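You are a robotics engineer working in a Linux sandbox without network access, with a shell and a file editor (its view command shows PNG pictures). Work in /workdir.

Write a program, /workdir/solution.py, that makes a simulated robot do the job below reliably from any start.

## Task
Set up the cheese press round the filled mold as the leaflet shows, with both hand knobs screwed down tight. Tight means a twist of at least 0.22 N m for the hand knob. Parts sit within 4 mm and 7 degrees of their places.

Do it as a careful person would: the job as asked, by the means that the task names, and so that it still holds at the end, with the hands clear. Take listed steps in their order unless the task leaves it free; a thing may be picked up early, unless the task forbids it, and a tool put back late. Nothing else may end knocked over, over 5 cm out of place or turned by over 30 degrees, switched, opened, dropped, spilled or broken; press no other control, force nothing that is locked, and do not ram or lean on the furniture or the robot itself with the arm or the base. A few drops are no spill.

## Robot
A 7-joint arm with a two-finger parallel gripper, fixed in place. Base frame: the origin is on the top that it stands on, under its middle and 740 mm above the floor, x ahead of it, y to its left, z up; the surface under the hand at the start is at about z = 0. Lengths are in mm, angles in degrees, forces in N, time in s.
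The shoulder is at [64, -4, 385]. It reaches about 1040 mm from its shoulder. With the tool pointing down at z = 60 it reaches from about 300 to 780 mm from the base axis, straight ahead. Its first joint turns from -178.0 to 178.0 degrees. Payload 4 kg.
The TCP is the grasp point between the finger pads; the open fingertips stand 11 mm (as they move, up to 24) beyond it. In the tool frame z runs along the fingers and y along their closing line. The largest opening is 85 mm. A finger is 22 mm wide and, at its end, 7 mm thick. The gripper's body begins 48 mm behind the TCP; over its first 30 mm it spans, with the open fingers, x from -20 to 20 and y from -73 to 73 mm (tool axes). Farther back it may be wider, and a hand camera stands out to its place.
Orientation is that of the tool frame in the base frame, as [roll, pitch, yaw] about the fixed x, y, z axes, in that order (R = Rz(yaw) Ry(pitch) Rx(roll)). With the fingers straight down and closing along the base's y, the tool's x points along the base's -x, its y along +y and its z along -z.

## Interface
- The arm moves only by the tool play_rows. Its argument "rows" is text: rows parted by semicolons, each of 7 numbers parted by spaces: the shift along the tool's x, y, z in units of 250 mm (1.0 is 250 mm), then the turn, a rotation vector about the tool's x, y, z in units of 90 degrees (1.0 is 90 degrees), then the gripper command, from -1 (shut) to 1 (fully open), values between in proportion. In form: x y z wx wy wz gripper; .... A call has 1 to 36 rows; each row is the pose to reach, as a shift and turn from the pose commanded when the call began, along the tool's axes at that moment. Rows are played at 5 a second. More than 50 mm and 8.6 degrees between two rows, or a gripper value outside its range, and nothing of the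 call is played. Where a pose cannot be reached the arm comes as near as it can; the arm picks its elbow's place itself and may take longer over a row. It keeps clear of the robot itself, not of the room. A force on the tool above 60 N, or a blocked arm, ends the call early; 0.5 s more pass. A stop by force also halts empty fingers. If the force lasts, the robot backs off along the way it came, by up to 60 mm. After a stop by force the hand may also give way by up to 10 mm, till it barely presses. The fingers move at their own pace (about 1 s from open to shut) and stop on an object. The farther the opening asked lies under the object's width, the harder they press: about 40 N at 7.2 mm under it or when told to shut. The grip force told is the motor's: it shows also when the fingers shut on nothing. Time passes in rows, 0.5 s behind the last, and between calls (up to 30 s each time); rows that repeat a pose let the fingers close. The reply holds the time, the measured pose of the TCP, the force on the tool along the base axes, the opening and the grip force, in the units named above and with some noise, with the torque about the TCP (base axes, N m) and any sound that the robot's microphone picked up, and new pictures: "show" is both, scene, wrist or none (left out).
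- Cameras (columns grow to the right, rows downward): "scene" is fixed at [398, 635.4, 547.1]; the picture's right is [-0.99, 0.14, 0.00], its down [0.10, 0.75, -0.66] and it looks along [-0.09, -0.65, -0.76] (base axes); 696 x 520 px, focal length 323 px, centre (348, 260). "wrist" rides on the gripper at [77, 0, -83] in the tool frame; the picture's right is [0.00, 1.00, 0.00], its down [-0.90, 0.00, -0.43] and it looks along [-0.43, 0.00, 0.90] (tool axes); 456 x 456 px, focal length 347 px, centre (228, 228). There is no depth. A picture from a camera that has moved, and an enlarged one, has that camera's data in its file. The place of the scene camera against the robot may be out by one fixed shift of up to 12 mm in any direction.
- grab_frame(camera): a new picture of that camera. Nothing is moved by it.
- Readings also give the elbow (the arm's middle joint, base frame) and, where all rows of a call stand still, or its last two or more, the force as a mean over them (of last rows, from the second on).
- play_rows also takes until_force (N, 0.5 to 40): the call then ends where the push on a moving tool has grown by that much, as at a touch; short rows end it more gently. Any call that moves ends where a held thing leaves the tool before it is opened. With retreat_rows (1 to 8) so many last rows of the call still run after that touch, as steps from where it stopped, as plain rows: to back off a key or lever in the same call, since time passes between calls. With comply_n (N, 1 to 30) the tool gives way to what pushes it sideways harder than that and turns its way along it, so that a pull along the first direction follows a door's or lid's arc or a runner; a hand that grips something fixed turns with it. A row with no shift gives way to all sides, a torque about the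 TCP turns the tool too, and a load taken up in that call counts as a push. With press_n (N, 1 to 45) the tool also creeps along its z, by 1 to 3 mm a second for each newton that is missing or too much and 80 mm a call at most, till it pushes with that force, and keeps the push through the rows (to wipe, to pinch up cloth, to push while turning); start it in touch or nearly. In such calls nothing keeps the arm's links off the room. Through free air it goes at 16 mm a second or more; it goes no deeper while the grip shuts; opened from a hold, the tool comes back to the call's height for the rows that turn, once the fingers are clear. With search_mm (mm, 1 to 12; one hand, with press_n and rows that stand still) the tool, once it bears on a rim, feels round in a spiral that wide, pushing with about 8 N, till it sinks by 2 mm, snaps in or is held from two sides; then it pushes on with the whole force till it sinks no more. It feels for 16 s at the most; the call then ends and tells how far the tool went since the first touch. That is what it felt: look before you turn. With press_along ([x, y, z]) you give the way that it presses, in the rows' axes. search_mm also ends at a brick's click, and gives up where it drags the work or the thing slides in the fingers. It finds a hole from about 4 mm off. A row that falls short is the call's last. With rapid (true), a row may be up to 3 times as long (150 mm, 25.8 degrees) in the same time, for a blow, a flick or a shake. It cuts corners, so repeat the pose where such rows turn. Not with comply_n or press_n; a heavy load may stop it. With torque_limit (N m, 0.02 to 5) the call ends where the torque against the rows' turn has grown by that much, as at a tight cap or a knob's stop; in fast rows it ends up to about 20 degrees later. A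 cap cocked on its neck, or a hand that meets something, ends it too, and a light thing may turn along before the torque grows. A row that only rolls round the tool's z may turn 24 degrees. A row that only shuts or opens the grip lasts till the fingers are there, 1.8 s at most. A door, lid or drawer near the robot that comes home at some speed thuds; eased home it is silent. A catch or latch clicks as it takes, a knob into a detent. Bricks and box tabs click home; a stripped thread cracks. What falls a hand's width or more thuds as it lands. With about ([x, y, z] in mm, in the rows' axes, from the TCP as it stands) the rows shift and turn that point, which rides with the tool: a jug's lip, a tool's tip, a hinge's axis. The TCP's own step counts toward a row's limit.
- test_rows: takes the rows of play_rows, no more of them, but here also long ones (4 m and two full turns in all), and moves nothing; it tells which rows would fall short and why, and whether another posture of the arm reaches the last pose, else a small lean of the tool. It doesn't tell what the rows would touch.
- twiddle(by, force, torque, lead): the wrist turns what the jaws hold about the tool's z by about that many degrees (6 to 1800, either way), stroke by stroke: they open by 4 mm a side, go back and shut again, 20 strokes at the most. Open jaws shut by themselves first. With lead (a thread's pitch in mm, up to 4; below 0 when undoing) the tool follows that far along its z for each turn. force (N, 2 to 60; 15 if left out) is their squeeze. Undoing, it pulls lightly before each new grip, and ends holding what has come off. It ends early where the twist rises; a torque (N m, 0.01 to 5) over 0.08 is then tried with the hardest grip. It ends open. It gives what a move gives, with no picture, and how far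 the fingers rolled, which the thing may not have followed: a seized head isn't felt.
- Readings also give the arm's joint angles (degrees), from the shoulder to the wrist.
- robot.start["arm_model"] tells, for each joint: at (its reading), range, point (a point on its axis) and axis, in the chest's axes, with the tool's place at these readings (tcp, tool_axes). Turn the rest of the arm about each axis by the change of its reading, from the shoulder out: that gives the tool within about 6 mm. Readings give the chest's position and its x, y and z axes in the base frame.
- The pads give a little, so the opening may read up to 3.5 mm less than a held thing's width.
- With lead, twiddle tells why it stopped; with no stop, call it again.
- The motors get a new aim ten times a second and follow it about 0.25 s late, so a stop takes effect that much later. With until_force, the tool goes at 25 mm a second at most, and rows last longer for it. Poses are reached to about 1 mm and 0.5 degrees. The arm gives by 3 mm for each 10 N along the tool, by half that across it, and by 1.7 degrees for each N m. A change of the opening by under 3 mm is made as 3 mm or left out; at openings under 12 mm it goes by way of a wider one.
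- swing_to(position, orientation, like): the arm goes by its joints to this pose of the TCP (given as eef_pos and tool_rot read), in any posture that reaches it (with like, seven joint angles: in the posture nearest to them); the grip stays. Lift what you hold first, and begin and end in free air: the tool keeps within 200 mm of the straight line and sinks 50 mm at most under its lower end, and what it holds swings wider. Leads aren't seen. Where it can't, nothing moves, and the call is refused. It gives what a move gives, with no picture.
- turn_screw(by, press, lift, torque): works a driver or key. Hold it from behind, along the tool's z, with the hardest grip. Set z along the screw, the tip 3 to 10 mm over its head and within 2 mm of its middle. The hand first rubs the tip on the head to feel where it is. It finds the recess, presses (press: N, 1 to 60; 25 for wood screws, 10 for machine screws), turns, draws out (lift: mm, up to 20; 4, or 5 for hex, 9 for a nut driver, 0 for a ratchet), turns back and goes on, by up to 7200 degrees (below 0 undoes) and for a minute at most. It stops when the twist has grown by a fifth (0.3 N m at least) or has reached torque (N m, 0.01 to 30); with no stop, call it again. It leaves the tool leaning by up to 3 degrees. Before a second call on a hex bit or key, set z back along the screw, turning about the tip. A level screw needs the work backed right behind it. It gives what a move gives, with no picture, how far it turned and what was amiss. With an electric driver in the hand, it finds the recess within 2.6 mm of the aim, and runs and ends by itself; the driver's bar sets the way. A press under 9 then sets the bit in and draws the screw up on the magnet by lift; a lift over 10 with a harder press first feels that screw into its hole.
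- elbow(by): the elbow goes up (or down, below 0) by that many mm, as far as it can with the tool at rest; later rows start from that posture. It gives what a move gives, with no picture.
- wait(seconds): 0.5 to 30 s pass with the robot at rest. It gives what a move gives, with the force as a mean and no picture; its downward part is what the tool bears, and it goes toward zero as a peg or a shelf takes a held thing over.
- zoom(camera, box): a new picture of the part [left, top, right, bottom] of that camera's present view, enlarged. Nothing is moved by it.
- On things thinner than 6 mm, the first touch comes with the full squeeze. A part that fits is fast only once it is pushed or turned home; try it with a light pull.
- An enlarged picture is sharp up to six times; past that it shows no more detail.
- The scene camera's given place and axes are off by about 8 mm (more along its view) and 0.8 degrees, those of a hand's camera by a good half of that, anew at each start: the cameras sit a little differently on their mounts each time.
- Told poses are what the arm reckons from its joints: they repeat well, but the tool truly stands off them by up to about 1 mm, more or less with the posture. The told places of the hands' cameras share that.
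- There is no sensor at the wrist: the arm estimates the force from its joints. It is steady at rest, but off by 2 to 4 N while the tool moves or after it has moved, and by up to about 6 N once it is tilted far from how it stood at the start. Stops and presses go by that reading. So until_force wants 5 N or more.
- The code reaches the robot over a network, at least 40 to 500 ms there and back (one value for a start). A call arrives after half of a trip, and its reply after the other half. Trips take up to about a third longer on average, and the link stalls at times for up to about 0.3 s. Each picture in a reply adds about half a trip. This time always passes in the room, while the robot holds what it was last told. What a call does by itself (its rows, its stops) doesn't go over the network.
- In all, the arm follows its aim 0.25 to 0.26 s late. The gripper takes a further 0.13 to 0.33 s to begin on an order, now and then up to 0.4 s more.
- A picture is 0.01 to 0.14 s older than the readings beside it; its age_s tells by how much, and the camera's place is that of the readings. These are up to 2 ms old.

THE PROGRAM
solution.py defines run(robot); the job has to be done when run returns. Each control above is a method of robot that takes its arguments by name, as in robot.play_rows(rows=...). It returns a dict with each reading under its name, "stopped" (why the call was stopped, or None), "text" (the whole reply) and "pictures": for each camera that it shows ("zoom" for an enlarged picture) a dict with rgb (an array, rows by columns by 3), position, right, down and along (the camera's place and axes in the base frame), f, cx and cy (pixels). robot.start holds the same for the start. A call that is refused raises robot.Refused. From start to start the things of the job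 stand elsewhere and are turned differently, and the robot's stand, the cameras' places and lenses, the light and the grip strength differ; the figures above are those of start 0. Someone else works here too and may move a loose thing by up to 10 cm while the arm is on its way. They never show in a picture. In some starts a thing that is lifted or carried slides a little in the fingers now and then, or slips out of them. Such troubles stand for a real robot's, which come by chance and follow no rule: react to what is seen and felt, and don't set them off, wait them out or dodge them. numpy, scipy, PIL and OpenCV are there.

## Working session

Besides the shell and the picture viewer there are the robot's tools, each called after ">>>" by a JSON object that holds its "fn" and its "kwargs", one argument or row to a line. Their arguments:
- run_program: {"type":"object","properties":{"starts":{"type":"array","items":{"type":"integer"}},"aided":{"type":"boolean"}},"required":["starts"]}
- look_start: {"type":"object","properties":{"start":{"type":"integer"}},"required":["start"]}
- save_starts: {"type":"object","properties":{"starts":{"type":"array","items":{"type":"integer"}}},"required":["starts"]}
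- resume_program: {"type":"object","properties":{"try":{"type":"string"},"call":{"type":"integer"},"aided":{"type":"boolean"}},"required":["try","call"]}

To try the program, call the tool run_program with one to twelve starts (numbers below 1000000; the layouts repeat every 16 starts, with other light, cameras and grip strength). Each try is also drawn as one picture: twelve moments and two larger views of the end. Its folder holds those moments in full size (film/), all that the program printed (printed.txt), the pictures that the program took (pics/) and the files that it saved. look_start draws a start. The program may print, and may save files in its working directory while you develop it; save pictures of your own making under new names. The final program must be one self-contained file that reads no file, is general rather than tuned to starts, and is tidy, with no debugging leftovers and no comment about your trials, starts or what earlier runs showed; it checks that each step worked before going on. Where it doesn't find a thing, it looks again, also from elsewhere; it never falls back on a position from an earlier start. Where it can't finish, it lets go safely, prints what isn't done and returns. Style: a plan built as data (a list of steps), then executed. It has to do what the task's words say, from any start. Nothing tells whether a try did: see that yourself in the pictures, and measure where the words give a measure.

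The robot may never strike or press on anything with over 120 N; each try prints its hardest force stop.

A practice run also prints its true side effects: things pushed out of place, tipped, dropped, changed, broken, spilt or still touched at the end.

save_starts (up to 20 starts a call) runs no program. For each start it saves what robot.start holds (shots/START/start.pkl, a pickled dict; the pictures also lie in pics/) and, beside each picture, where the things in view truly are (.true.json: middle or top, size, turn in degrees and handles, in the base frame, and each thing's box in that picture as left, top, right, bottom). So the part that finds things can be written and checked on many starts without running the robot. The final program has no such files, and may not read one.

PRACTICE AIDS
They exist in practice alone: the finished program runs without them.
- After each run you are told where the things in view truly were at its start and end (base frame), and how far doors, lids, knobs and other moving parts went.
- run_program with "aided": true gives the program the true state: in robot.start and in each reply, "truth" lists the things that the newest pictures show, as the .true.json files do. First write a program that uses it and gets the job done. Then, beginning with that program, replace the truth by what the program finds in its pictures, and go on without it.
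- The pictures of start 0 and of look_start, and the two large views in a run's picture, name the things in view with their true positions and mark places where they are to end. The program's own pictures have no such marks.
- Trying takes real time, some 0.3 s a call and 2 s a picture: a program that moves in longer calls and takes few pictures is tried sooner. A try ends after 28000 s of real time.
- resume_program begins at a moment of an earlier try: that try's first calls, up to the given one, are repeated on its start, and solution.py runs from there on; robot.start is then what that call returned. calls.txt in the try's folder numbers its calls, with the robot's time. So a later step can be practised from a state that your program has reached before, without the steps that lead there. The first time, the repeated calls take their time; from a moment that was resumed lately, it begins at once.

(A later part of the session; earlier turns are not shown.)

```bash
cd /workdir/dev && cat src/d_arm.py
```

```text
# ---------------------------------------------------------------- the arm

WIDE = 85.0                     # the largest opening
FINGER_HALF_WIDTH = 11.0
MOST_ROWS, ROW_TURN = 36, 7.5
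MOST_SWIVEL = 135.0             # of the camera's side away from straight out
PLATE = (vec(10.0, 40.0, 87.0), vec(106.0, 172.0, 15.0))    # the stand: middle, half sizes
POSTS = ((0.0, 0.0, 80.0, 0.0, 80.0), (60.0, 0.0, 50.0, 100.0, 430.0),
         (-55.0, 172.0, 30.0, 100.0, 1200.0))               # x, y, radius, bottom, top


def fingertip(opening):
    """How far the fingertips stand beyond the TCP."""
    return np.interp(opening, [0, 20, 40, 60, 72, 85], [24.0, 24.2, 22.6, 18.9, 15.8, 11.0])


def hand_balls(opening):
    """Balls (x, y, z, radius) in the tool frame that fill the gripper, camera and wrist."""
    half, tip = opening / 2, fingertip(opening)
    finger = [(x, half + 3.5, tip - 3.5, 3.5) for x in (-7.5, 0, 7.5)]
    finger += [(x, half + 7, tip - z, 7) for x in (-5, 5) for z in (12, 22, 32)]
    finger += [(x, y, z, 14) for x in (-7, 7) for y, z in
               ((half + 14, tip - 48), (half / 2 + 37, tip - 70), (half / 4 + 49, tip - 92))]
    finger += [(0, 20, -70, 22), (55, 25, -175, 25)]
    body = [(0, 0, z, 44) for z in (-112, -140, -170, -205, -240, -275, -310)]
    body += [(80, 0, -101, 25), (50, 0, -118, 13), (-42, 0, -97, 25)]
    return np.concatenate([finger, np.array(finger) * [1, -1, 1, 1], body])


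def cover_hand(view, opening, margin):
    """Leaves the fingers and their links out of a picture of the hand camera."""
    half, tip = opening / 2, fingertip(opening)
    finger = np.concatenate([corners([-11, 11], [half, half + 7], [tip]),
                             corners([-11, 11], [half, half + 14], [tip - 7, tip - 40])])
    links = np.concatenate([corners([-19, 19], [half, half + 30], [tip - 36]),
                            corners([-20, 20], [0, 73], [-50, -70])])
    for side in ([1, 1, 1], [1, -1, 1]):
        view.cover(apply(view.tool, finger * side), margin)
        view.cover_dark(apply(view.tool, links * side), margin)


def thing_balls(kind):
    """Balls in a thing's frame that mark its outer edges."""
    if kind.half_length:
        points = corners(np.linspace(-1, 1, 13) * (kind.half_length - 9), [-9, 9], [9])
        return np.column_stack([points, np.full(len(points), 9.0)])
    ring = spokes(int(8 + kind.radius / 2.5)) * (kind.radius - 5)
    points = np.concatenate([ring + [0, 0, z] for z in (5, kind.body[1] - 5)])
    return np.column_stack([points, np.full(len(points), 5.0)])


def moved_balls(pose, balls):
    points = apply(pose, balls[:, :3])
    return np.concatenate([points, np.broadcast_to(balls[:, 3:], points.shape[:-1] + (1,))], -1)


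class Arm:
    """Moves the robot and keeps its latest readings."""

    def __init__(self, robot):
        self.robot = robot
        self.opening = WIDE
        self.read(robot.start)
        self.aim = self.pose    # the pose last commanded
        model = robot.start["arm_model"]
        joints = np.array(model["point"]) + robot.start["chest position"]
        self.shoulder = vec(*joints[0, :2], joints[1, 2])
        self.upper_arm, self.forearm = np.linalg.norm(joints[[3, 5]] - joints[[1, 3]], axis=1)
        self.hand_length = np.linalg.norm(np.subtract(model["tcp"], model["point"][5]))
        self.told_mount = inverse(self.pose) @ camera_pose(robot.start["pictures"]["wrist"])

    def read(self, reply):
        self.pose = shift(reply["eef_pos"])
        self.pose[:3, :3] = Rotation.from_euler("xyz", reply["tool_rot"], degrees=True).as_matrix()
        self.width = reply["gripper_width"]
        self.joints = reply["joint angles"]
        self.elbow = np.array(reply["elbow"])
        self.force = np.array(reply["contact_force"])
        return reply

    def elbow_and_wrist(self, poses):
        wrist = origin(poses) - self.hand_length * poses[..., :3, 2]
        distance = np.linalg.norm(wrist - self.shoulder, axis=-1, keepdims=True)
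        out = unit(wrist - self.shoulder)
        along = (self.upper_arm ** 2 - self.forearm ** 2 + distance ** 2) / (2 * distance)
        rise = np.sqrt(np.maximum(self.upper_arm ** 2 - along ** 2, 0))
        return self.shoulder + along * out + rise * unit(UP - out * out[..., 2:]), wrist

    def reaches(self, poses, spare=0.0):
        """Whether the arm gets to poses with its elbow up, with some millimetres to spare."""
        elbow, wrist = self.elbow_and_wrist(poses)
        out = wrist - self.shoulder
        distance = np.linalg.norm(out, axis=-1)
        return ((distance > 252 + spare) & (distance < self.upper_arm + self.forearm - 2 - spare)
                & (np.hypot(out[..., 0], out[..., 1]) > 140) & (np.abs(bearing(out)) < 115)
                & (angle_between(wrist - elbow, poses[..., :3, 2]) < 112))

    def forearm_balls(self, poses):
        elbow, wrist = self.elbow_and_wrist(poses)
        points = wrist[..., None, :] + np.linspace(0.1, 0.9, 9)[:, None] * (elbow - wrist)[..., None, :]
        return np.concatenate([points, np.full(points.shape[:-1] + (1,), 42.0)], -1)

    def polar(self, pose):
        """Radius, bearing, height, swivel and the lean's two parts: routes are straight in these."""
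        out = origin(pose) - self.shoulder
        upright = righting(-pose[:3, 2])
        swivel = wrap(bearing((upright @ pose)[:3, 0]) - bearing(out))
        lean = turn(vec(z=-bearing(out)))[:3, :3] @ -rotation_vector(upright)
        return np.array([np.hypot(*out[:2]), bearing(out), pose[2, 3], swivel, *lean[:2]])

    def polar_now(self):
        """As polar, with the swivel counted the way that the last joint is wound."""
        now = self.polar(self.aim)
        wound = self.joints[6] + self.joints[4] * np.cos(np.radians(self.joints[5]))
        now[3] = wound + wrap(now[3] - wound)
        return now

    def from_polar(self, p):
        return (shift(self.shoulder * [1, 1, 0]) @ turn(vec(z=p[..., 1])) @ shift(vec(p[..., 0], 0, p[..., 2]))
                @ turn(vec(p[..., 4], p[..., 5])) @ stance(p[..., 3]))

    def rows(self, poses):
        steps = inverse(self.aim) @ np.asarray(poses)
        turns = rotation_vector(steps)
        for before, now in zip(turns, turns[1:]):
            if np.linalg.norm(now - before) > 180:
                now -= 360 * unit(now)
        grip = np.full((len(steps), 1), 2 * self.opening / WIDE - 1)
        numbers = np.hstack([origin(steps) / 250, turns / 90, grip])
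        return "; ".join(" ".join(f"{n:.5f}" for n in row) for row in numbers)

    def can_follow(self, poses):
        picks = np.unique(np.linspace(0, len(poses) - 1, MOST_ROWS).round().astype(int))
        return "every row is in reach" in self.robot.test_rows(rows=self.rows(poses[picks]))["text"]

    def call(self, name, **arguments):
        """A control that ends at a pose of its own choosing."""
        reply = self.read(getattr(self.robot, name)(**arguments))
        self.aim = self.pose
        return reply

    def play(self, poses, **options):
        """One call. Gives whether it got to its last pose."""
        before = self.aim
        reply = self.call("play_rows", rows=self.rows(poses), **options)
        miss = np.linalg.norm(origin(self.pose) - origin(poses[-1]))
        if not reply["stopped"] and miss < 1.5:
            far = np.linalg.norm(origin(before) - origin(poses[-1])) > 20
            self.aim = blend(poses[-1], self.pose, 0.2 * far)
        return not reply["stopped"] and miss < 6

    def follow(self, poses, pace):
        """Goes through closely spaced poses, at most pace mm a row, easing in, out and round corners."""
        while len(poses):
            rows, poses = paced(np.concatenate([[self.aim], poses]), pace)
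            if not self.play(rows):
                return False
        return True

    def line(self, goal, pace=30.0):
        return self.follow(goal[None], pace)

    def arrive(self, goal):
        """As line, and takes out the sideways error that the joints' friction leaves."""
        self.line(goal)
        for _ in range(2):
            error = (origin(goal) - origin(self.pose)) * [1, 1, 0]
            if np.linalg.norm(error) > 0.45:
                self.line(shift(0.7 * error - 0.5 * UP) @ self.aim)

    def feel(self, goal, force, pace=5.0, **options):
        """Goes straight towards a pose till it touches something. Gives whether it got there."""
        count = int(np.clip(np.ceil(np.linalg.norm(origin(goal) - origin(self.aim)) / pace), 1, MOST_ROWS))
        return self.play(blend(self.aim, goal, np.arange(1, count + 1) / count), until_force=force, **options)

    def raised(self, height):
        return shift(height * UP) @ self.aim

    def backed(self, distance):
        return self.aim @ shift([0, 0, -distance])

    def grip(self, opening):
        self.opening = float(np.clip(opening, 0, WIDE))
        self.play([self.aim] * 2)

    def raise_elbow(self):
        """Brings the elbow back up where it has swung out to one side."""
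        gap = self.elbow_and_wrist(self.pose)[0] - self.elbow
        note("elbow", gap, self.joints)
        if np.linalg.norm(gap) > 80 and gap[2] > 8:
            self.call("elbow", by=float(gap[2]))
            note("elbow raised", self.elbow_and_wrist(self.pose)[0] - self.elbow, self.joints)

    def swivel_to(self, swivel):
        """Rolls the hand about its own axis till the camera is on a given side."""
        rolls = np.linspace(0, self.polar_now()[3] - swivel, 40)[1:]
        if abs(rolls[-1]) > 20:
            self.follow(self.aim @ turn(vec(z=rolls)), 30.0)


def blend(first, second, shares):
    """Poses on the straight way between two poses."""
    step = inverse(first) @ second
    shares = np.asarray(shares)[..., None]
    turns = rotation_vector(step)
    return first @ shift(shares * origin(step)) @ turn(shares * turns)


def paced(poses, pace):
    """One call's rows along a way, and the poses of the way that are left after them."""
    steps = inverse(poses[:-1]) @ poses[1:]
    moves = np.diff(origin(poses), axis=0)
    lengths = np.linalg.norm(moves, axis=1)
    effort = np.maximum(lengths / pace, np.linalg.norm(rotation_vector(steps), axis=1) / ROW_TURN) + 1e-6
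    bends = angle_between(moves[:-1], moves[1:]) * (np.minimum(lengths[:-1], lengths[1:]) > 1)
    ends = np.concatenate([[0], np.cumsum(np.column_stack([effort, np.append(bends / 75, 0)]))])
    total = min(ends[-1], MOST_ROWS - 4)
    count = int(np.ceil(total)) + (2 if total > 0.5 else 0)
    speeds = np.minimum(1, 0.4 * np.minimum(np.arange(count) + 1, count - np.arange(count)))
    marks = np.interp(np.cumsum(speeds) / speeds.sum() * total, ends, np.arange(len(ends)) // 2
                      + np.arange(len(ends)) % 2)
    index = np.minimum(marks.astype(int), len(steps) - 1)
    rows = blend(poses[index], poses[index + 1], marks - index)
    return np.concatenate([rows, rows[-1:]]), poses[index[-1] + 1:] if total < ends[-1] else poses[:0]
```

```bash
cd /workdir/dev && cat src/e_room.py
```

```text
# ---------------------------------------------------------------- the room

def box_distance(points, middle, half):
    beyond = np.abs(points - middle) - half
    return np.linalg.norm(np.maximum(beyond, 0), axis=-1) + np.minimum(beyond.max(-1), 0)


def post_distance(points, x, y, radius, low, high):
    side = np.hypot(points[..., 0] - x, points[..., 1] - y) - radius
    end = np.abs(points[..., 2] - (low + high) / 2) - (high - low) / 2
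    return np.hypot(np.maximum(side, 0), np.maximum(end, 0)) + np.minimum(np.maximum(side, end), 0)


def thing_distance(points, thing):
    kind, local = thing.kind, apply(inverse(thing.pose), points)
    if kind.half_length:
        return box_distance(local, vec(z=kind.height / 2), vec(kind.half_length, kind.radius, kind.height / 2))
    if kind is FOLLOWER:
        return np.minimum(post_distance(local, 0, 0, kind.radius, *kind.body),
                          post_distance(local, 0, 0, kind.grip_width / 2, 0, kind.height))
    return post_distance(local, 0, 0, kind.radius, 0, kind.height)


def overlap(first, second):
    """Whether two things would stand in each other's way."""
    return any(thing_distance(apply(a.pose, hull_points(a.kind) * [0.7, 0.7, 0.5]), b).min() < 0
               for a, b in ((first, second), (second, first))) or np.linalg.norm(first.middle - second.middle) < 12


def stand_distance(points):
    return np.min([box_distance(points, *PLATE)] + [post_distance(points, *p) for p in POSTS], 0)


class Room:
    """What is known of the table: where things are, and what the arm must keep clear of."""

    def __init__(self):
        self.board = None       # x along the rods, y towards the wall
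        self.table = None       # the board's pose at the start
        self.leaflet = None     # at the middle of its foot, y towards its back
        self.wall = None        # its y in the table's frame
        self.loose = []
        self.fitted = []

    def distance(self, points, but=(), stand=True):
        """From each point to the nearest thing other than the table."""
        shape, points = points.shape[:-1], points.reshape(-1, 3)
        nearest = stand_distance(points) if stand else np.full(len(points), 1000.0)
        if self.board is not None:
            local = apply(inverse(self.board), points)
            posts = [(x, 0, ROD_RADIUS + 1, 0, ROD_TOP) for x in (-ROD_OFFSET, ROD_OFFSET)]
            nearest = np.min([nearest] + [post_distance(local, *p) for p in posts], 0)
        if self.wall is not None:
            nearest = np.minimum(nearest, self.wall - apply(inverse(self.table), points)[:, 1])
        if self.leaflet is not None:
            local = apply(inverse(self.leaflet), points)
            half = vec(LEAFLET_WIDTH, LEAFLET_DEPTH, LEAFLET_HEIGHT) / 2
            face = local @ turn([-LEAFLET_LEAN, 0, 0])[:3, 1]
            nearest = np.minimum(nearest, np.maximum(box_distance(local, half * [0, 1, 1], half + 4), -face - 4))
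        low = points[:, 2] < ROD_TOP + 90
        for thing in self.things():
            if thing not in but:
                near = low & (np.abs(points[:, :2] - thing.middle[:2]).max(1) < 260)
                nearest[near] = np.minimum(nearest[near], thing_distance(points[near], thing))
        return nearest.reshape(shape)

    def clearance(self, balls, but=(), stand=True):
        return (self.distance(balls[..., :3], but, stand) - balls[..., 3]).min(-1)

    def things(self):
        return self.loose + self.fitted + ([] if self.board is None else [Thing(BOARD, self.board)])

    def stand_hulls(self):
        hulls = [PLATE[0] + PLATE[1] * corners(*[[-1, 1]] * 3)]
        for x, y, radius, low, high in POSTS:
            hulls.append(np.concatenate([spokes(12) * radius + [x, y, z] for z in np.linspace(low, high, 12)]))
        return hulls

    def rod_hulls(self):
        return [apply(self.board, np.concatenate([spokes(8) * 5.5 + [x, 0, z] for z in (BOARD_TOP, ROD_TOP)]))
                for x in (-ROD_OFFSET, ROD_OFFSET)]

    def backdrop_hulls(self):
        hulls = []
        if self.leaflet is not None:
            lean = LEAFLET_HEIGHT * np.tan(np.radians(LEAFLET_LEAN))
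            side = vec(0, [0, lean, LEAFLET_DEPTH], [0, LEAFLET_HEIGHT, 0])
            hulls.append(apply(self.leaflet, np.concatenate([side + [s * LEAFLET_WIDTH / 2, 0, 0] for s in (-1, 1)])))
        return hulls

    def press_hulls(self):
        things = self.fitted + [Thing(BOARD, self.board)]
        return self.rod_hulls() + [apply(t.pose, hull_points(t.kind)) for t in things]

    def rods_bare_from(self):
        """For each rod, the height above which nothing sits on it."""
        bare = {}
        for x in (-ROD_OFFSET, ROD_OFFSET):
            tops = [t.pose[2, 3] + t.kind.height + 0.8 * t.kind.radius for t in self.fitted
                    if np.hypot(*(t.middle - apply(self.board, vec([x]))[0])[:2]) < 10]
            if max(tops, default=0) < ROD_TOP + 10:
                bare[x] = max(tops, default=0)
        return bare


def routes(arm, room, goal, balls, margin, floor=0.0):
    """Ways to a pose for the given balls in the tool frame: up, across above everything, and down."""
    start, end = arm.polar_now(), arm.polar(goal)
    level = max(start[2], end[2])
    first, last = (np.array([np.clip(p[0], 380, 560), p[1], level, np.clip(p[3], -90, 90), *p[4:]])
                   for p in (start, end))
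    upright = [1, 1, 1, 1, 0, 0]
    for vias in ([], [last], [first], [first, last], [first * upright, last * upright]):
        stops = [start, *vias, end]
        way = np.concatenate([[start]] + [
            np.linspace(a, b, 2 + int(np.max(np.abs(b - a) / [18, 1100 / max(a[0], b[0]), 60, 7, 3, 3])))[1:]
            for a, b in zip(stops, stops[1:])])
        heights = np.arange(min(start[2], end[2]), 470, 12.0)
        trials = np.repeat(way[:, None], len(heights), 1)
        trials[..., 2] = heights
        poses = arm.from_polar(trials)
        body = moved_balls(poses, balls)
        blocked = ((room.clearance(body) < margin) | ((body[..., 2] - body[..., 3]).min(-1) < floor)
                   | (room.clearance(arm.forearm_balls(poses), stand=False) < 6) & arm.reaches(poses))
        need = np.where(blocked, heights + 12, heights[0]).max(1)
        need[[0, -1]] = np.maximum(need[[0, -1]], [start[2], end[2]])
        gone = np.append(0, np.cumsum(np.linalg.norm(np.diff(origin(poses[:, 0]), axis=0), axis=1) + 2))
        way[:, 2] = (need - 1.2 * np.abs(gone[:, None] - gone)).max(1)
        poses = np.concatenate([arm.from_polar(way), [goal]])
        if need.max() < heights[-1] and arm.reaches(poses[1:]).all():
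            yield poses
```

```bash
cd /workdir/dev && head -c 29000 src/f_work.py
```

```text
# ---------------------------------------------------------------- the plan

SLACK = 2.5


@dataclass(frozen=True)
class Step:
    action: str                 # the Worker's method that does it
    words: str
    kind: Kind = None
    place: float = 0.0          # along the line of the rods
    entry: float = 0.0          # height of the part's foot from which it is lowered by touch
    seat: float = 0.0           # height of its foot where it comes to rest
    past: float = 6.0           # how far below that height the seat is felt for
    slack: float = SLACK        # how far above it the foot may seem to stay


RODS = (("first", -ROD_OFFSET), ("second", ROD_OFFSET))
THREAD_START, THREAD_END, THREAD_PITCH = 215.0, 208.0, 1.25     # the heights are of a knob's foot
PLAN = [
    Step("find_press", "press base found"),
    Step("survey", "parts found"),
    Step("add_part", "whey pan between the pins", PAN, 0.0, 60.0, 33.0, slack=22.0),
    Step("add_part", "filled mold in the pan", MOLD, 0.0, 53.0, 37.0),
    Step("add_part", "follower on the curd", FOLLOWER, 0.0, 114.0, 87.0),
    Step("add_part", "pusher block on the follower", PUSHER, 0.0, 125.0, 99.0),
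    Step("add_part", "pressure bar over both rods", BAR, 0.0, ROD_TOP, 145.0),
    *(Step("add_part", f"spring on the {n} rod", SPRING, x, ROD_TOP, 163.0, past=-1.0) for n, x in RODS),
    *(Step("add_part", f"thrust collar on the {n} rod", COLLAR, x, ROD_TOP, 197.0, past=-1.0) for n, x in RODS),
    *(Step("add_knob", f"hand knob screwed onto the {n} rod", KNOB, x, ROD_TOP, THREAD_START) for n, x in RODS),
    Step("tighten", "both hand knobs tight"),
    Step("stand_clear", "hand clear of the press"),
]
PARTS = [step.kind for step in PLAN if step.kind]

# Where to look for things, in the table's frame.
LOOKOUTS = ((-320, 40), (320, 80), (0, -220), (0, 260), (-470, -220), (470, -220), (-470, 260), (560, 60))
HOVER = 70.0                    # between the look at a part and the grip on it
BAR_GRIP = 20.0                 # off the bar's middle, so that one of its holes is in view
TURNING_LEANS = (-56, 44)       # the hand's leans between which a fallen part is turned
WOUND_BACK = 60.0               # the swivel from which a knob is turned, far from the wrist's limit
TIGHT = 0.34                    # N m
TOLERANCE = 3.6                 # of a fitted part's place
TRIES = 10


@dataclass
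class Grip:
    """One way, or an array of ways, to take a thing from the table."""
    tool: np.ndarray
    thing: np.ndarray
    next_tilt: np.ndarray       # in which it can be put down from this grip, towards the camera's side
    square: np.ndarray          # it can be fitted from this grip
    cost: np.ndarray

    def pick(self, k):
        return Grip(*(np.broadcast_to(a, self.cost.shape + np.shape(a)[len(self.cost.shape):])[k]
                      for a in vars(self).values()))


def upright_grips(thing):
    kind = thing.kind
    headings = thing.heading + np.arange(0, 360, 180.0 if kind is BAR else 60.0 if kind is PAN else 7.5)
    sides = ([BAR_GRIP, 0, -45, 45] if kind is BAR else
             [-kind.grip_offset, kind.grip_offset] if kind.grip_offset else [0])
    headings, leans, sides = grid(headings, span(64, 4), sides)
    things = shift(origin(thing.pose)) @ turn(vec(z=headings))
    bite = (kind.height - kind.grip_floor) / 2
    height = kind.grip_floor + np.maximum(bite, fingertip_drop(bite, leans))
    aside = vec(sides, 0, height) if kind is BAR else vec(0, sides, height)
    tools = things @ shift(aside) @ stance(0 * leans, leans) @ shift([0, 0, bite - fingertip(kind.grip_width)])
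    square = (leans == 0) & ((sides == BAR_GRIP) | (kind is not BAR))
    return Grip(tools, things, 0 * leans, square, 100 * ~square + 2 * np.abs(leans))


def turning_grips(thing):
    """Grips across a fallen thing; the cheap ones let the hand turn it towards upright."""
    kind, bite = thing.kind, 6.0
    turns, leans, signs = grid(np.arange(0, 360, 15.0 if thing.tilt == 180 else 180.0), span(56, 4), [1, -1])
    if kind is KNOB and thing.tilt < 180:
        signs = np.where(turns == 0, 1, -1)
    things = resting(kind, thing.middle, thing.heading + turns, signs * thing.tilt)
    centres = apply(things, vec(z=[np.mean(kind.body)]))[:, 0]
    centres[:, 2] = np.maximum(centres[:, 2], 1.5 + fingertip_drop(bite, leans))
    tools = shift(centres) @ stance(thing.heading + turns, leans) @ shift([0, 0, bite - fingertip(kind.grip_width)])
    tilts = signs * (90 if thing.tilt == 180 else 0)
    ends = leans + tilts - signs * thing.tilt
    turned = (TURNING_LEANS[0] <= ends) & (ends <= TURNING_LEANS[1])
    strain = np.abs(leans - np.mean(TURNING_LEANS)) + turned * np.abs(ends - np.mean(TURNING_LEANS)) * 1.5
    return Grip(tools, things, np.where(turned, tilts, signs * thing.tilt), np.zeros(len(tools), bool),
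                np.where(turned, 0.5 * strain, 200 + strain))


def fingertip_drop(bite, leans):
    """How far a leaning finger's lowest corner lies under the point that it grips."""
    return bite * np.cos(np.radians(leans)) + FINGER_HALF_WIDTH * np.abs(np.sin(np.radians(leans)))


class Worker:
    def __init__(self, robot):
        self.robot = robot
        self.arm = Arm(robot)
        self.room = Room()
        self.mount = np.eye(4)  # the hand camera's true pose in its told one
        self.held = None        # with its pose in the tool frame
        self.grip = None        # by which it was taken
        self.misfits = 0        # the failed tries with that grip
        self.retakes = 0        # how often the part of the present step was taken out again
        self.overviews = []
        self.last_place = None  # of the part in hand or in mind
        self.tumbled = set()    # the kinds of which a part may have fallen over

    # ------------------------------------------------------------ looking and travelling

    def look(self, fingers_margin=4):
        picture = self.robot.grab_frame(camera="wrist")["pictures"]["wrist"]
        view = View(picture, self.mount)
        view.tool = camera_pose(picture) @ inverse(self.arm.told_mount)
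        onto_readings = shift(origin(self.arm.pose) - origin(view.tool))
        view.tool, view.camera = onto_readings @ view.tool, onto_readings @ view.camera
        cover_hand(view, self.arm.width, fingers_margin)
        return view

    def look_past_hand(self):
        """A picture without the hand and what it holds."""
        view = self.look()
        if self.held:
            view.cover(apply(view.tool @ self.held.pose, hull_points(self.held.kind)))
        return view

    def look_at_table(self):
        """A picture in which only loose things and the table are left."""
        view = self.look()
        for hull in self.room.stand_hulls() + self.room.backdrop_hulls() + self.room.press_hulls():
            view.cover(hull)
        return view

    def balls(self):
        balls = [hand_balls(self.arm.width), hand_balls(self.arm.opening)]
        if self.held:
            return np.concatenate([balls[0], moved_balls(self.held.pose, thing_balls(self.held.kind))])
        return np.concatenate(balls)

    def floor(self):
        """How high to stay on the way: above all loose things, wherever they may be moved to."""
        if self.room.leaflet is None:
            return LEAFLET_HEIGHT + 20
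        return max([t.kind.height for t in self.room.loose], default=0) + 25

    def travel(self, goal):
        """Goes to a pose. Gives False, without moving, where there is no way."""
        for margin in (18.0, 8.0):
            for way in routes(self.arm, self.room, goal, self.balls(), margin, self.floor()):
                if self.arm.can_follow(way):
                    if not self.arm.follow(way, 30.0 if self.held else 42.0):
                        raise Setback("the way was cut short")
                    return True
        return False

    def travel_to_any(self, goals, costs, tries=6):
        """Goes to the cheapest of some poses that it can get to, and gives that one's index."""
        for k in np.argsort(costs)[:tries]:
            if np.isfinite(costs[k]) and self.travel(goals[k]):
                return k
        raise Setback("found no way there")

    def swivels(self, poses):
        wrist = self.arm.elbow_and_wrist(poses)[1]
        return wrap(bearing(poses[..., :3, 0]) - bearing(wrist - self.arm.shoulder))

    def room_for(self, poses, balls, but=(), spare=0.0):
        """The clearance at each pose; minus infinity where the arm can't take the pose."""
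        clearance = np.full(len(poses), -np.inf)
        able = self.arm.reaches(poses, spare) & (np.abs(self.swivels(poses)) < MOST_SWIVEL)
        if able.any():
            clearance[able] = np.minimum(self.room.clearance(moved_balls(poses[able], balls), but),
                                         self.room.clearance(self.arm.forearm_balls(poses[able]), but, False))
        return clearance

    def aim_at(self, point, distance, swivel=0.0, lean=-20.0, past_things=False):
        """Brings a point into the middle of the hand camera's view."""
        headings, leans, distances = grid(span(180, 15)[1:], np.arange(-55, 40, 10.0),
                                          distance * np.array([0.8, 1.0, 1.2]))
        poses = stance(headings, leans)
        camera = poses @ self.arm.told_mount
        eyes = point - distances[:, None] * camera[:, :3, 2]
        poses = shift(eyes - origin(camera)) @ poses
        sight = point + np.linspace(0.05, 1, 30)[:, None] * (eyes - point)[:, None]
        good = ((self.room_for(poses, self.balls(), spare=10) > 25) & (camera[:, 2, 2] < -0.65)
                & (poses[:, 2, 3] > self.floor() + 30) & (poses[:, 2, 3] < 440))
        gaps = self.room.distance(sight[:, 6:]) if past_things else stand_distance(sight)
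        costs = (np.abs(leans - lean) + 0.2 * np.abs(self.swivels(poses) - swivel)
                 + 60 * np.abs(distances / distance - 1) + 60 * (gaps.min(1) < 15))
        self.travel_to_any(poses, np.where(good, costs, np.inf))

    # ------------------------------------------------------------ finding the press and the parts

    def guesses_at_press(self):
        """Places where the press may be: as the scene camera shows it, then all round."""
        view = View(self.robot.grab_frame(camera="scene")["pictures"]["scene"])
        for thing in sightings(view, BOARD, 0.35)[:2]:
            yield thing.middle
        for heading in (0, 45, -45, 90, -90):
            yield apply(turn([0, 0, heading]), vec([460.0]))[0]

    def find_press(self, step=None):
        for guess in self.guesses_at_press():
            self.aim_at(guess, 470.0)
            found = sightings(self.look(25), BOARD, 0.55)
            if found:
                pose = found[0].pose
                self.room.board = pose @ turn([0, 0, 180 * (origin(inverse(pose))[1] > 0)])
                if self.calibrate():
                    return
        raise Setback("the press base was not found")

    def calibrate(self):
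        """Finds the camera's place on its mount together with the press, from several sides."""
        views = []
        for swivel, lean in ((-110, -25), (-40, -5), (40, -15), (110, -25)):
            self.aim_at(origin(self.room.board) + [0, 0, 60], 410.0, swivel, lean)
            views.append(self.look(20))
        board, spread = self.room.board, (15, 15, 0.7, 0, 0, 3)
        for edges_of, reaches, colour in ((press_outline({}), (24, 24, 16, 10, 6), "wood"),
                                          (press_outline({}), (5, 3, 2), None),
                                          (press_outline(self.room.rods_bare_from()), (5, 4, 3, 2, 2), None)):
            board[2, 3] = 0
            board, change, share = fit(views, edges_of, board, board, spread, reaches,
                                       (5, 5, 6, 0.5, 0.5, 0.5), colour)
            self.mount = self.mount @ change
            for view in views:
                view.camera = view.camera @ change
        self.room.board = self.room.table = board
        self.overviews = views
        return share > 0.6

    def follow_press(self):
        """Finds the press anew after it has been shifted, and with it all that is fitted to it."""
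        room, views = self.room, []
        for swivel in (-60, 60):
            self.aim_at(origin(room.board) + [0, 0, 60], 450.0, swivel, -15)
            views.append(self.look_past_hand())
        found = max((match_on_table(view, BOARD, origin(room.board), 120) for view in views), key=lambda t: t.score)
        board = found.pose @ turn([0, 0, 180 * (found.pose[:3, 0] @ room.board[:3, 0] < 0)])
        board[2, 3] = room.board[2, 3]
        for bare, reaches in (({}, (8, 5, 3)), (room.rods_bare_from(), (4, 3, 2))):
            board, _, share = fit(views, press_outline(bare), board, board, (4, 4, 0.1, 0, 0, 2), reaches)
        note("followed press", found.score, share, origin(inverse(room.board) @ board), rotation_vector(inverse(room.board) @ board))
        if share > 0.4:
            for thing in room.fitted:
                thing.pose = board @ inverse(room.board) @ thing.pose
            room.board = board

    def still_loose(self, kind):
        """How many things of a kind must be lying on the table."""
        away = self.room.fitted + [self.held] * bool(self.held)
        return PARTS.count(kind) - sum(t.kind is kind for t in away)

    def missing(self, kind):
        return sum(t.kind is kind for t in self.room.loose) < self.still_loose(kind)

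    def take_stock(self, views, sure=()):
        """Brings the list of loose things up to date with some pictures."""
        kinds = [kind for kind in dict.fromkeys(PARTS) if self.still_loose(kind) > 0]
        things = [verified(views, t) for view in views for kind in kinds
                  for t in sightings(view, kind, tilts=kind.tilts * (kind in self.tumbled))]
        things = [t for t in things if t.score > 0.5]
        things += [t for t in self.room.loose if not any(shows_gone(view, t) for view in views)]
        kept = list(sure)
        for thing in sorted(things, key=lambda t: -t.score):
            apart = not any(overlap(thing, t) for t in kept)
            if apart and sum(t.kind is thing.kind for t in kept) < self.still_loose(thing.kind):
                kept.append(thing)
        self.room.loose = kept

    def lookout(self, spot):
        return apply(self.room.table, vec([spot[0]], [spot[1]]))[0]

    def survey(self, step=None):
        """Finds the wall, the leaflet and the parts."""
        room = self.room
        self.last_place = origin(room.board)
        for count, spot in enumerate(LOOKOUTS):
            try:
                self.aim_at(self.lookout(spot), 540.0)
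            except Setback:
                continue
            self.overviews.append(self.look())
            if count == 0:
                continue
            room.wall = find_wall(self.overviews, room.table)
            score, leaflet = find_leaflet(self.overviews, room.table)
            if score > 0.45:
                room.leaflet = leaflet
                for view in self.overviews:
                    for hull in room.stand_hulls() + room.backdrop_hulls() + room.press_hulls():
                        view.cover(hull)
                room.loose = []
                self.take_stock(self.overviews)
                if len(room.loose) == len(PARTS):
                    return
        if room.leaflet is None:
            raise Setback("the leaflet was not found")

    def search(self, kind):
        """Looks for a part, first round the place where it was last and then all over the table."""
        near = self.last_place * [1, 1, 0]
        spots = sorted((self.lookout(s) for s in LOOKOUTS), key=lambda p: np.linalg.norm(p - near))
        for swivel in (0, 100, -100):
            for point, distance in [(near, 400.0)] + [(p, 500.0) for p in spots]:
                try:
                    self.aim_at(point, distance, swivel, past_things=True)
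                except Setback:
                    continue
                self.take_stock([self.look_at_table()])
                if not self.missing(kind):
                    return
            self.tumbled.add(kind)
        if not any(t.kind is kind for t in self.room.loose):
            raise Setback(f"no {kind.name} was found")

    def examine(self, thing):
        """Finds from two sides which way up a part lies."""
        views = []
        for swivel in (75, -75):
            self.aim_at(thing.middle, 250.0, swivel, 5.0, past_things=True)
            views.append(self.look_at_table())
        self.note_place(thing, likeliest_rest(views, thing.kind, thing.middle), views[-1])

    def note_place(self, thing, seen, view):
        """Takes over what a close look has shown of a part and its neighbours."""
        self.room.loose.remove(thing)
        if seen.score < 0.4:
            self.take_stock([view])
            raise self.mishap(thing, f"the {thing.kind.name} is not where it was")
        thing.pose, thing.score = seen.pose, 1.0
        self.take_stock([view], [thing])

    def mishap(self, thing, words):
        self.last_place = thing.middle
        self.tumbled.add(thing.kind)
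        return Setback(words)

    # ------------------------------------------------------------ picking up

    def grips(self, thing):
        """The ways to grip a thing, with an infinite cost where there is no room."""
        grips = turning_grips(thing) if thing.tilt else upright_grips(thing)
        tools, balls = grips.tool, hand_balls(min(thing.kind.grip_width + 20, WIDE))
        clearance = np.min([self.room_for(tools @ shift([0, 0, -back]), balls, [thing]) - margin
                            for back, margin in ((0, 0), (HOVER / 2, 0), (HOVER, 6))], 0)
        body = moved_balls(tools, balls[balls[:, 2] < -20])
        good = (clearance > 3) & ((body[..., 2] - body[..., 3]).min(1) > 4) & self.arm.reaches(shift(30 * UP) @ tools)
        costs = (grips.cost + 0.1 * np.abs(self.swivels(tools)) - 3 * np.clip(clearance, 0, 16)
                 + 12 * ~self.arm.reaches(tools, 8))
        grips.cost = np.where(good, costs, np.inf)
        return grips

    def measure(self, thing):
        """A close look at a part on the table."""
        view = self.look_at_table()
        match = match_on_table(view, thing.kind, thing.middle, 20, thing.tilt)
        if thing.tilt % 180 and match.score > 0.4:
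            match.pose = resting(thing.kind, match.middle, thing.heading, thing.tilt)
        seen = fit_on_table([view], match, 2.5)
        note("measured", thing.kind.name, match.score, seen.score, seen.middle - thing.middle)
        if thing.kind is PAN:
            seen.pose = shift(origin(seen.pose)) @ turn(vec(z=lug_heading(view, seen)))
        self.note_place(thing, Thing(thing.kind, seen.pose, match.score), view)

    def hover_over(self, thing):
        """Goes to where the fingers point at a part, and measures it there. Gives the grip."""
        for count in range(5):
            grips = self.grips(thing)
            hovers = grips.tool @ shift([0, 0, -HOVER])
            errors = inverse(self.arm.pose) @ hovers
            here = (np.linalg.norm(origin(errors), axis=1) < 12) & (np.abs(rotation_vector(errors)).max(1) < 6)
            costs = grips.cost - 15 * here
            k = np.argmin(costs)
            if count and here[k] and np.isfinite(costs[k]):
                self.arm.line(hovers[k])
                return grips.pick(k)
            self.travel_to_any(hovers, costs)
            self.measure(thing)
        raise Setback(f"found no grip on the {thing.kind.name}")

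    def reach_for(self, thing):
        """Brings the open fingers round a part. Gives the grip."""
        arm, kind = self.arm, thing.kind
        arm.opening = min(kind.grip_width + 20, WIDE)
        grip = self.hover_over(thing)
        hover = arm.aim
        arrived = arm.feel(grip.tool, 9.0)
        view = self.look()
        seen = fit_on_table([view], Thing(kind, grip.thing), 1.2)
        note("before closing", arrived, seen.score, colour_share(view, seen), origin(seen.pose) - origin(grip.thing))
        if not arrived or seen.score < 0.3 or colour_share(view, seen) < 0.3:
            arm.line(hover)
            raise self.mishap(thing, f"the {kind.name} is not between the fingers")
        goal = seen.pose @ inverse(grip.thing) @ grip.tool
        if np.linalg.norm(origin(goal) - origin(arm.pose)) > 1:
            arm.line(goal)
        grip.thing = seen.pose
        return grip

    def holds(self, kind):
        return max(kind.grip_width - 5, 1.0) < self.arm.width < kind.grip_width + 3

    def pick_up(self, thing):
        """Grips a part and lifts it a little."""
        arm, kind = self.arm, thing.kind
        self.grip = self.reach_for(thing)
        arm.grip(0)
        note("gripped", kind.name, arm.width, self.grip.square, self.grip.next_tilt)
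        if not self.holds(kind):
            arm.grip(kind.grip_width + 20)
            arm.line(arm.backed(HOVER))
            raise self.mishap(thing, f"the fingers did not shut on the {kind.name}")
        relative = inverse(arm.pose) @ self.grip.thing
        relative[1, 3] = np.sign(relative[1, 3]) * kind.grip_offset
        self.room.loose.remove(thing)
        self.held, self.misfits = Thing(kind, relative), 0
        lifts = np.concatenate([vec(z=[25.0])] + [spokes(12) * r + 25 * UP for r in (10, 20, 35, 50)])
        poses = shift(lifts) @ arm.aim
        above = apply(poses, moved_balls(relative, thing_balls(kind))[:, :3]) * [1, 1, 0] + PLATE[0] * UP
        free = (box_distance(above, *PLATE).min(1) > 18) & (self.room_for(poses, self.balls()) > 2)
        if not arm.line(poses[np.argmax(free)], 10.0):
            raise Setback(f"the {kind.name} did not come up")

    def fetch(self, kind):
        """Gets a part into a square grip, setting it upright or in an easier place first if need be."""
        for _ in range(6):
            if not self.held:
                if self.missing(kind):
                    self.search(kind)
                thing = next(t for t in self.room.loose if t.kind is kind)
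                if kind in self.tumbled and kind.tilts:
                    self.examine(thing)
                self.pick_up(thing)
            if self.grip.square and self.misfits < 2:
                return
            self.set_aside()
        raise Setback(f"found no square grip on the {kind.name}")

    # ------------------------------------------------------------ putting down

    def check_grip(self, view):
        """Finds how the part sits in the fingers now. Too little of the pan is in view for that."""
        kind = self.held.kind
        seen = Thing(kind, view.tool @ self.held.pose, 1.0) if kind is PAN else find_in_fingers(view, self.held)
        note("in hand", kind.name, seen.score, origin(inverse(view.tool) @ seen.pose) - origin(self.held.pose), rotation_vector(inverse(view.tool) @ seen.pose @ inverse(self.held.pose)))
        if seen.score < 0.2 or not self.holds(kind):
            raise Setback(f"the {kind.name} is not seen in the fingers")
        self.held.pose = inverse(view.tool) @ seen.pose
        view.cover(apply(seen.pose, hull_points(kind)))

    def check_press(self, view):
        """Brings the press's pose up to date with a picture from close by. Gives whether it is there."""
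        board = self.room.board
        pose, _, share = fit([view], press_outline(self.room.rods_bare_from()), board, board,
                             (0.5, 0.5, 0.1, 0, 0, 0.1), (4, 3, 2))
        note("press", share, origin(inverse(board) @ pose), rotation_vector(inverse(board) @ pose))
        if share > 0.35:
            self.room.board = pose
        return share > 0.35

    def let_go(self, back=HOVER):
        arm, kind = self.arm, self.held.kind
        thing = Thing(kind, arm.pose @ self.held.pose, 1.0)
        self.held = None
        arm.grip(kind.grip_width + 14)
        arm.line(arm.backed(back), 20.0)
        return thing

    def free_spots(self, kind):
        """The best places near the hand for putting a part down."""
        arm, room = self.arm, self.room
        spots = apply(room.table, vec(*grid(span(520, 40), span(280, 40))))
        size = max(kind.half_length, kind.radius)
        radii = np.linalg.norm((spots - arm.shoulder)[:, :2], axis=1)
        space = np.minimum(room.distance(spots + 10 * UP), room.distance(spots + 90 * UP)) - size
        costs = np.linalg.norm(spots - origin(arm.pose), axis=1) - 5 * np.minimum(space, 80)
        good = np.flatnonzero((space > 25) & (radii > 300 + size) & (radii < 680 - size))
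        return spots[good[np.argsort(costs[good])][:30]]

    def set_aside(self):
        """Puts the held part down on a free spot where it can be gripped better."""
        arm, kind, tilt = self.arm, self.held.kind, self.grip.next_tilt
        spots = self.free_spots(kind)
        which, headings = grid(np.arange(len(spots)), np.arange(0, 360, 15.0))
        targets = resting(kind, spots[which], headings, tilt)
        poses = targets @ inverse(self.held.pose)
        clearance = np.min([self.room_for(p, self.balls(), spare=10) for p in
                            (poses, shift(40 * UP) @ poses, poses @ shift([0, 0, -HOVER]))], 0)
        costs = np.where(clearance > 20, 3 * which + 0.3 * np.abs(self.swivels(poses)), np.inf)
        if tilt:
            for k in np.argsort(costs)[:60]:
                costs[k] -= 300 * (self.grips(Thing(kind, resting(kind, spots[which[k]], headings[k] + 180 * (tilt < 0),
                                                                  abs(tilt)))).cost.min() < 100)
        k = self.travel_to_any(shift(40 * UP) @ poses, costs)
        if self.misfits < 3:
            self.check_grip(self.look())
        goal = targets[k] @ inverse(self.held.pose)
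        arm.line(shift(30 * UP) @ goal)
        arm.feel(shift(-6 * UP) @ goal, 7.0, 2.5)
        thing = self.let_go()
        axis = thing.pose[:3, 2]
        if tilt:
            thing.pose = resting(kind, thing.middle, bearing(axis), abs(tilt))
        self.room.loose.insert(0, thing)

    def bring_over(self, step):
        """Carries the held part to just above its place. Gives that place's pose at table height."""
        arm, room, kind = self.arm, self.room, step.kind
        headings = np.arange(0, 360, 180.0 if kind is BAR else 60.0 if kind is PAN else 15.0)
        places = shift([step.place, 0, 0]) @ turn(vec(z=headings))
        poses = room.board @ places @ inverse(self.held.pose)
        aside = [0, 0, 0] if step.entry < ROD_TOP else [0, 34, 0] if kind is BAR else [-kind.radius - 2, 0, 0]
        hovers = shift((step.entry + 30) * UP) @ poses @ shift(aside)
        balls = hand_balls(kind.grip_width + 14)
        clearance = np.min([self.room_for(p, balls[balls[:, 2] < -20], spare=5) for p in
                            (hovers, shift(step.seat * UP) @ poses, shift((step.seat + HOVER) * UP) @ poses)], 0)
        costs = 0.2 * np.abs(self.swivels(hovers) - WOUND_BACK * (kind is KNOB)) - np.clip(clearance, 0, 35)
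        k = self.travel_to_any(hovers, np.where(clearance > 4, costs, np.inf))
        view = self.look()
        self.check_grip(view)
        if not self.check_press(view):
            self.follow_press()
            raise Setback("the press is not where it was")
        place = room.board @ places[k]
        if kind in (MOLD, FOLLOWER, PUSHER):
            place[:2, 3] += (room.fitted[-1].pose - place)[:2, 3] * (1.0 if kind is PUSHER else 0.5)
        return place

    def foot(self):
        """The height of the held part's foot above the table."""
        return (self.arm.pose @ self.held.pose)[2, 3] - self.room.board[2, 3]

    def lower_onto(self, step, place):
        """Lowers the held part at its place, feeling round where it catches. Gives whether it got down."""
        arm = self.arm
        tool = place @ inverse(self.held.pose)
        down = step.seat + (SLACK if self.retakes else step.slack)
        arm.line(shift((step.entry + 14) * UP) @ tool)
        arm.arrive(shift((step.entry + 4) * UP) @ tool)
        note("lined up", origin(arm.pose) - origin(tool) - (step.entry + 4) * UP, arm.force)
        for _ in range(3):
            arm.feel(arm.raised(step.seat - step.past - self.foot()), 7.0, 3.0)
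            caught = self.foot()
            note("lowered", caught, (origin(arm.pose) - origin(tool))[:2], arm.force)
            if caught < down or not self.holds(step.kind):
                break
            arm.call("play_rows", rows=arm.rows([arm.aim] * 2), press_n=9, search_mm=4)
            note("searched", self.foot(), (origin(arm.pose) - origin(tool))[:2])
            if not down < self.foot() < caught - 3:
                break
            arm.line(arm.raised(4))
        return self.foot() < down and self.holds(step.kind)

    def lift_off(self, step):
        """Draws the held part up out of the press, gently. Gives whether it came free."""
        arm = self.arm
        arm.
```

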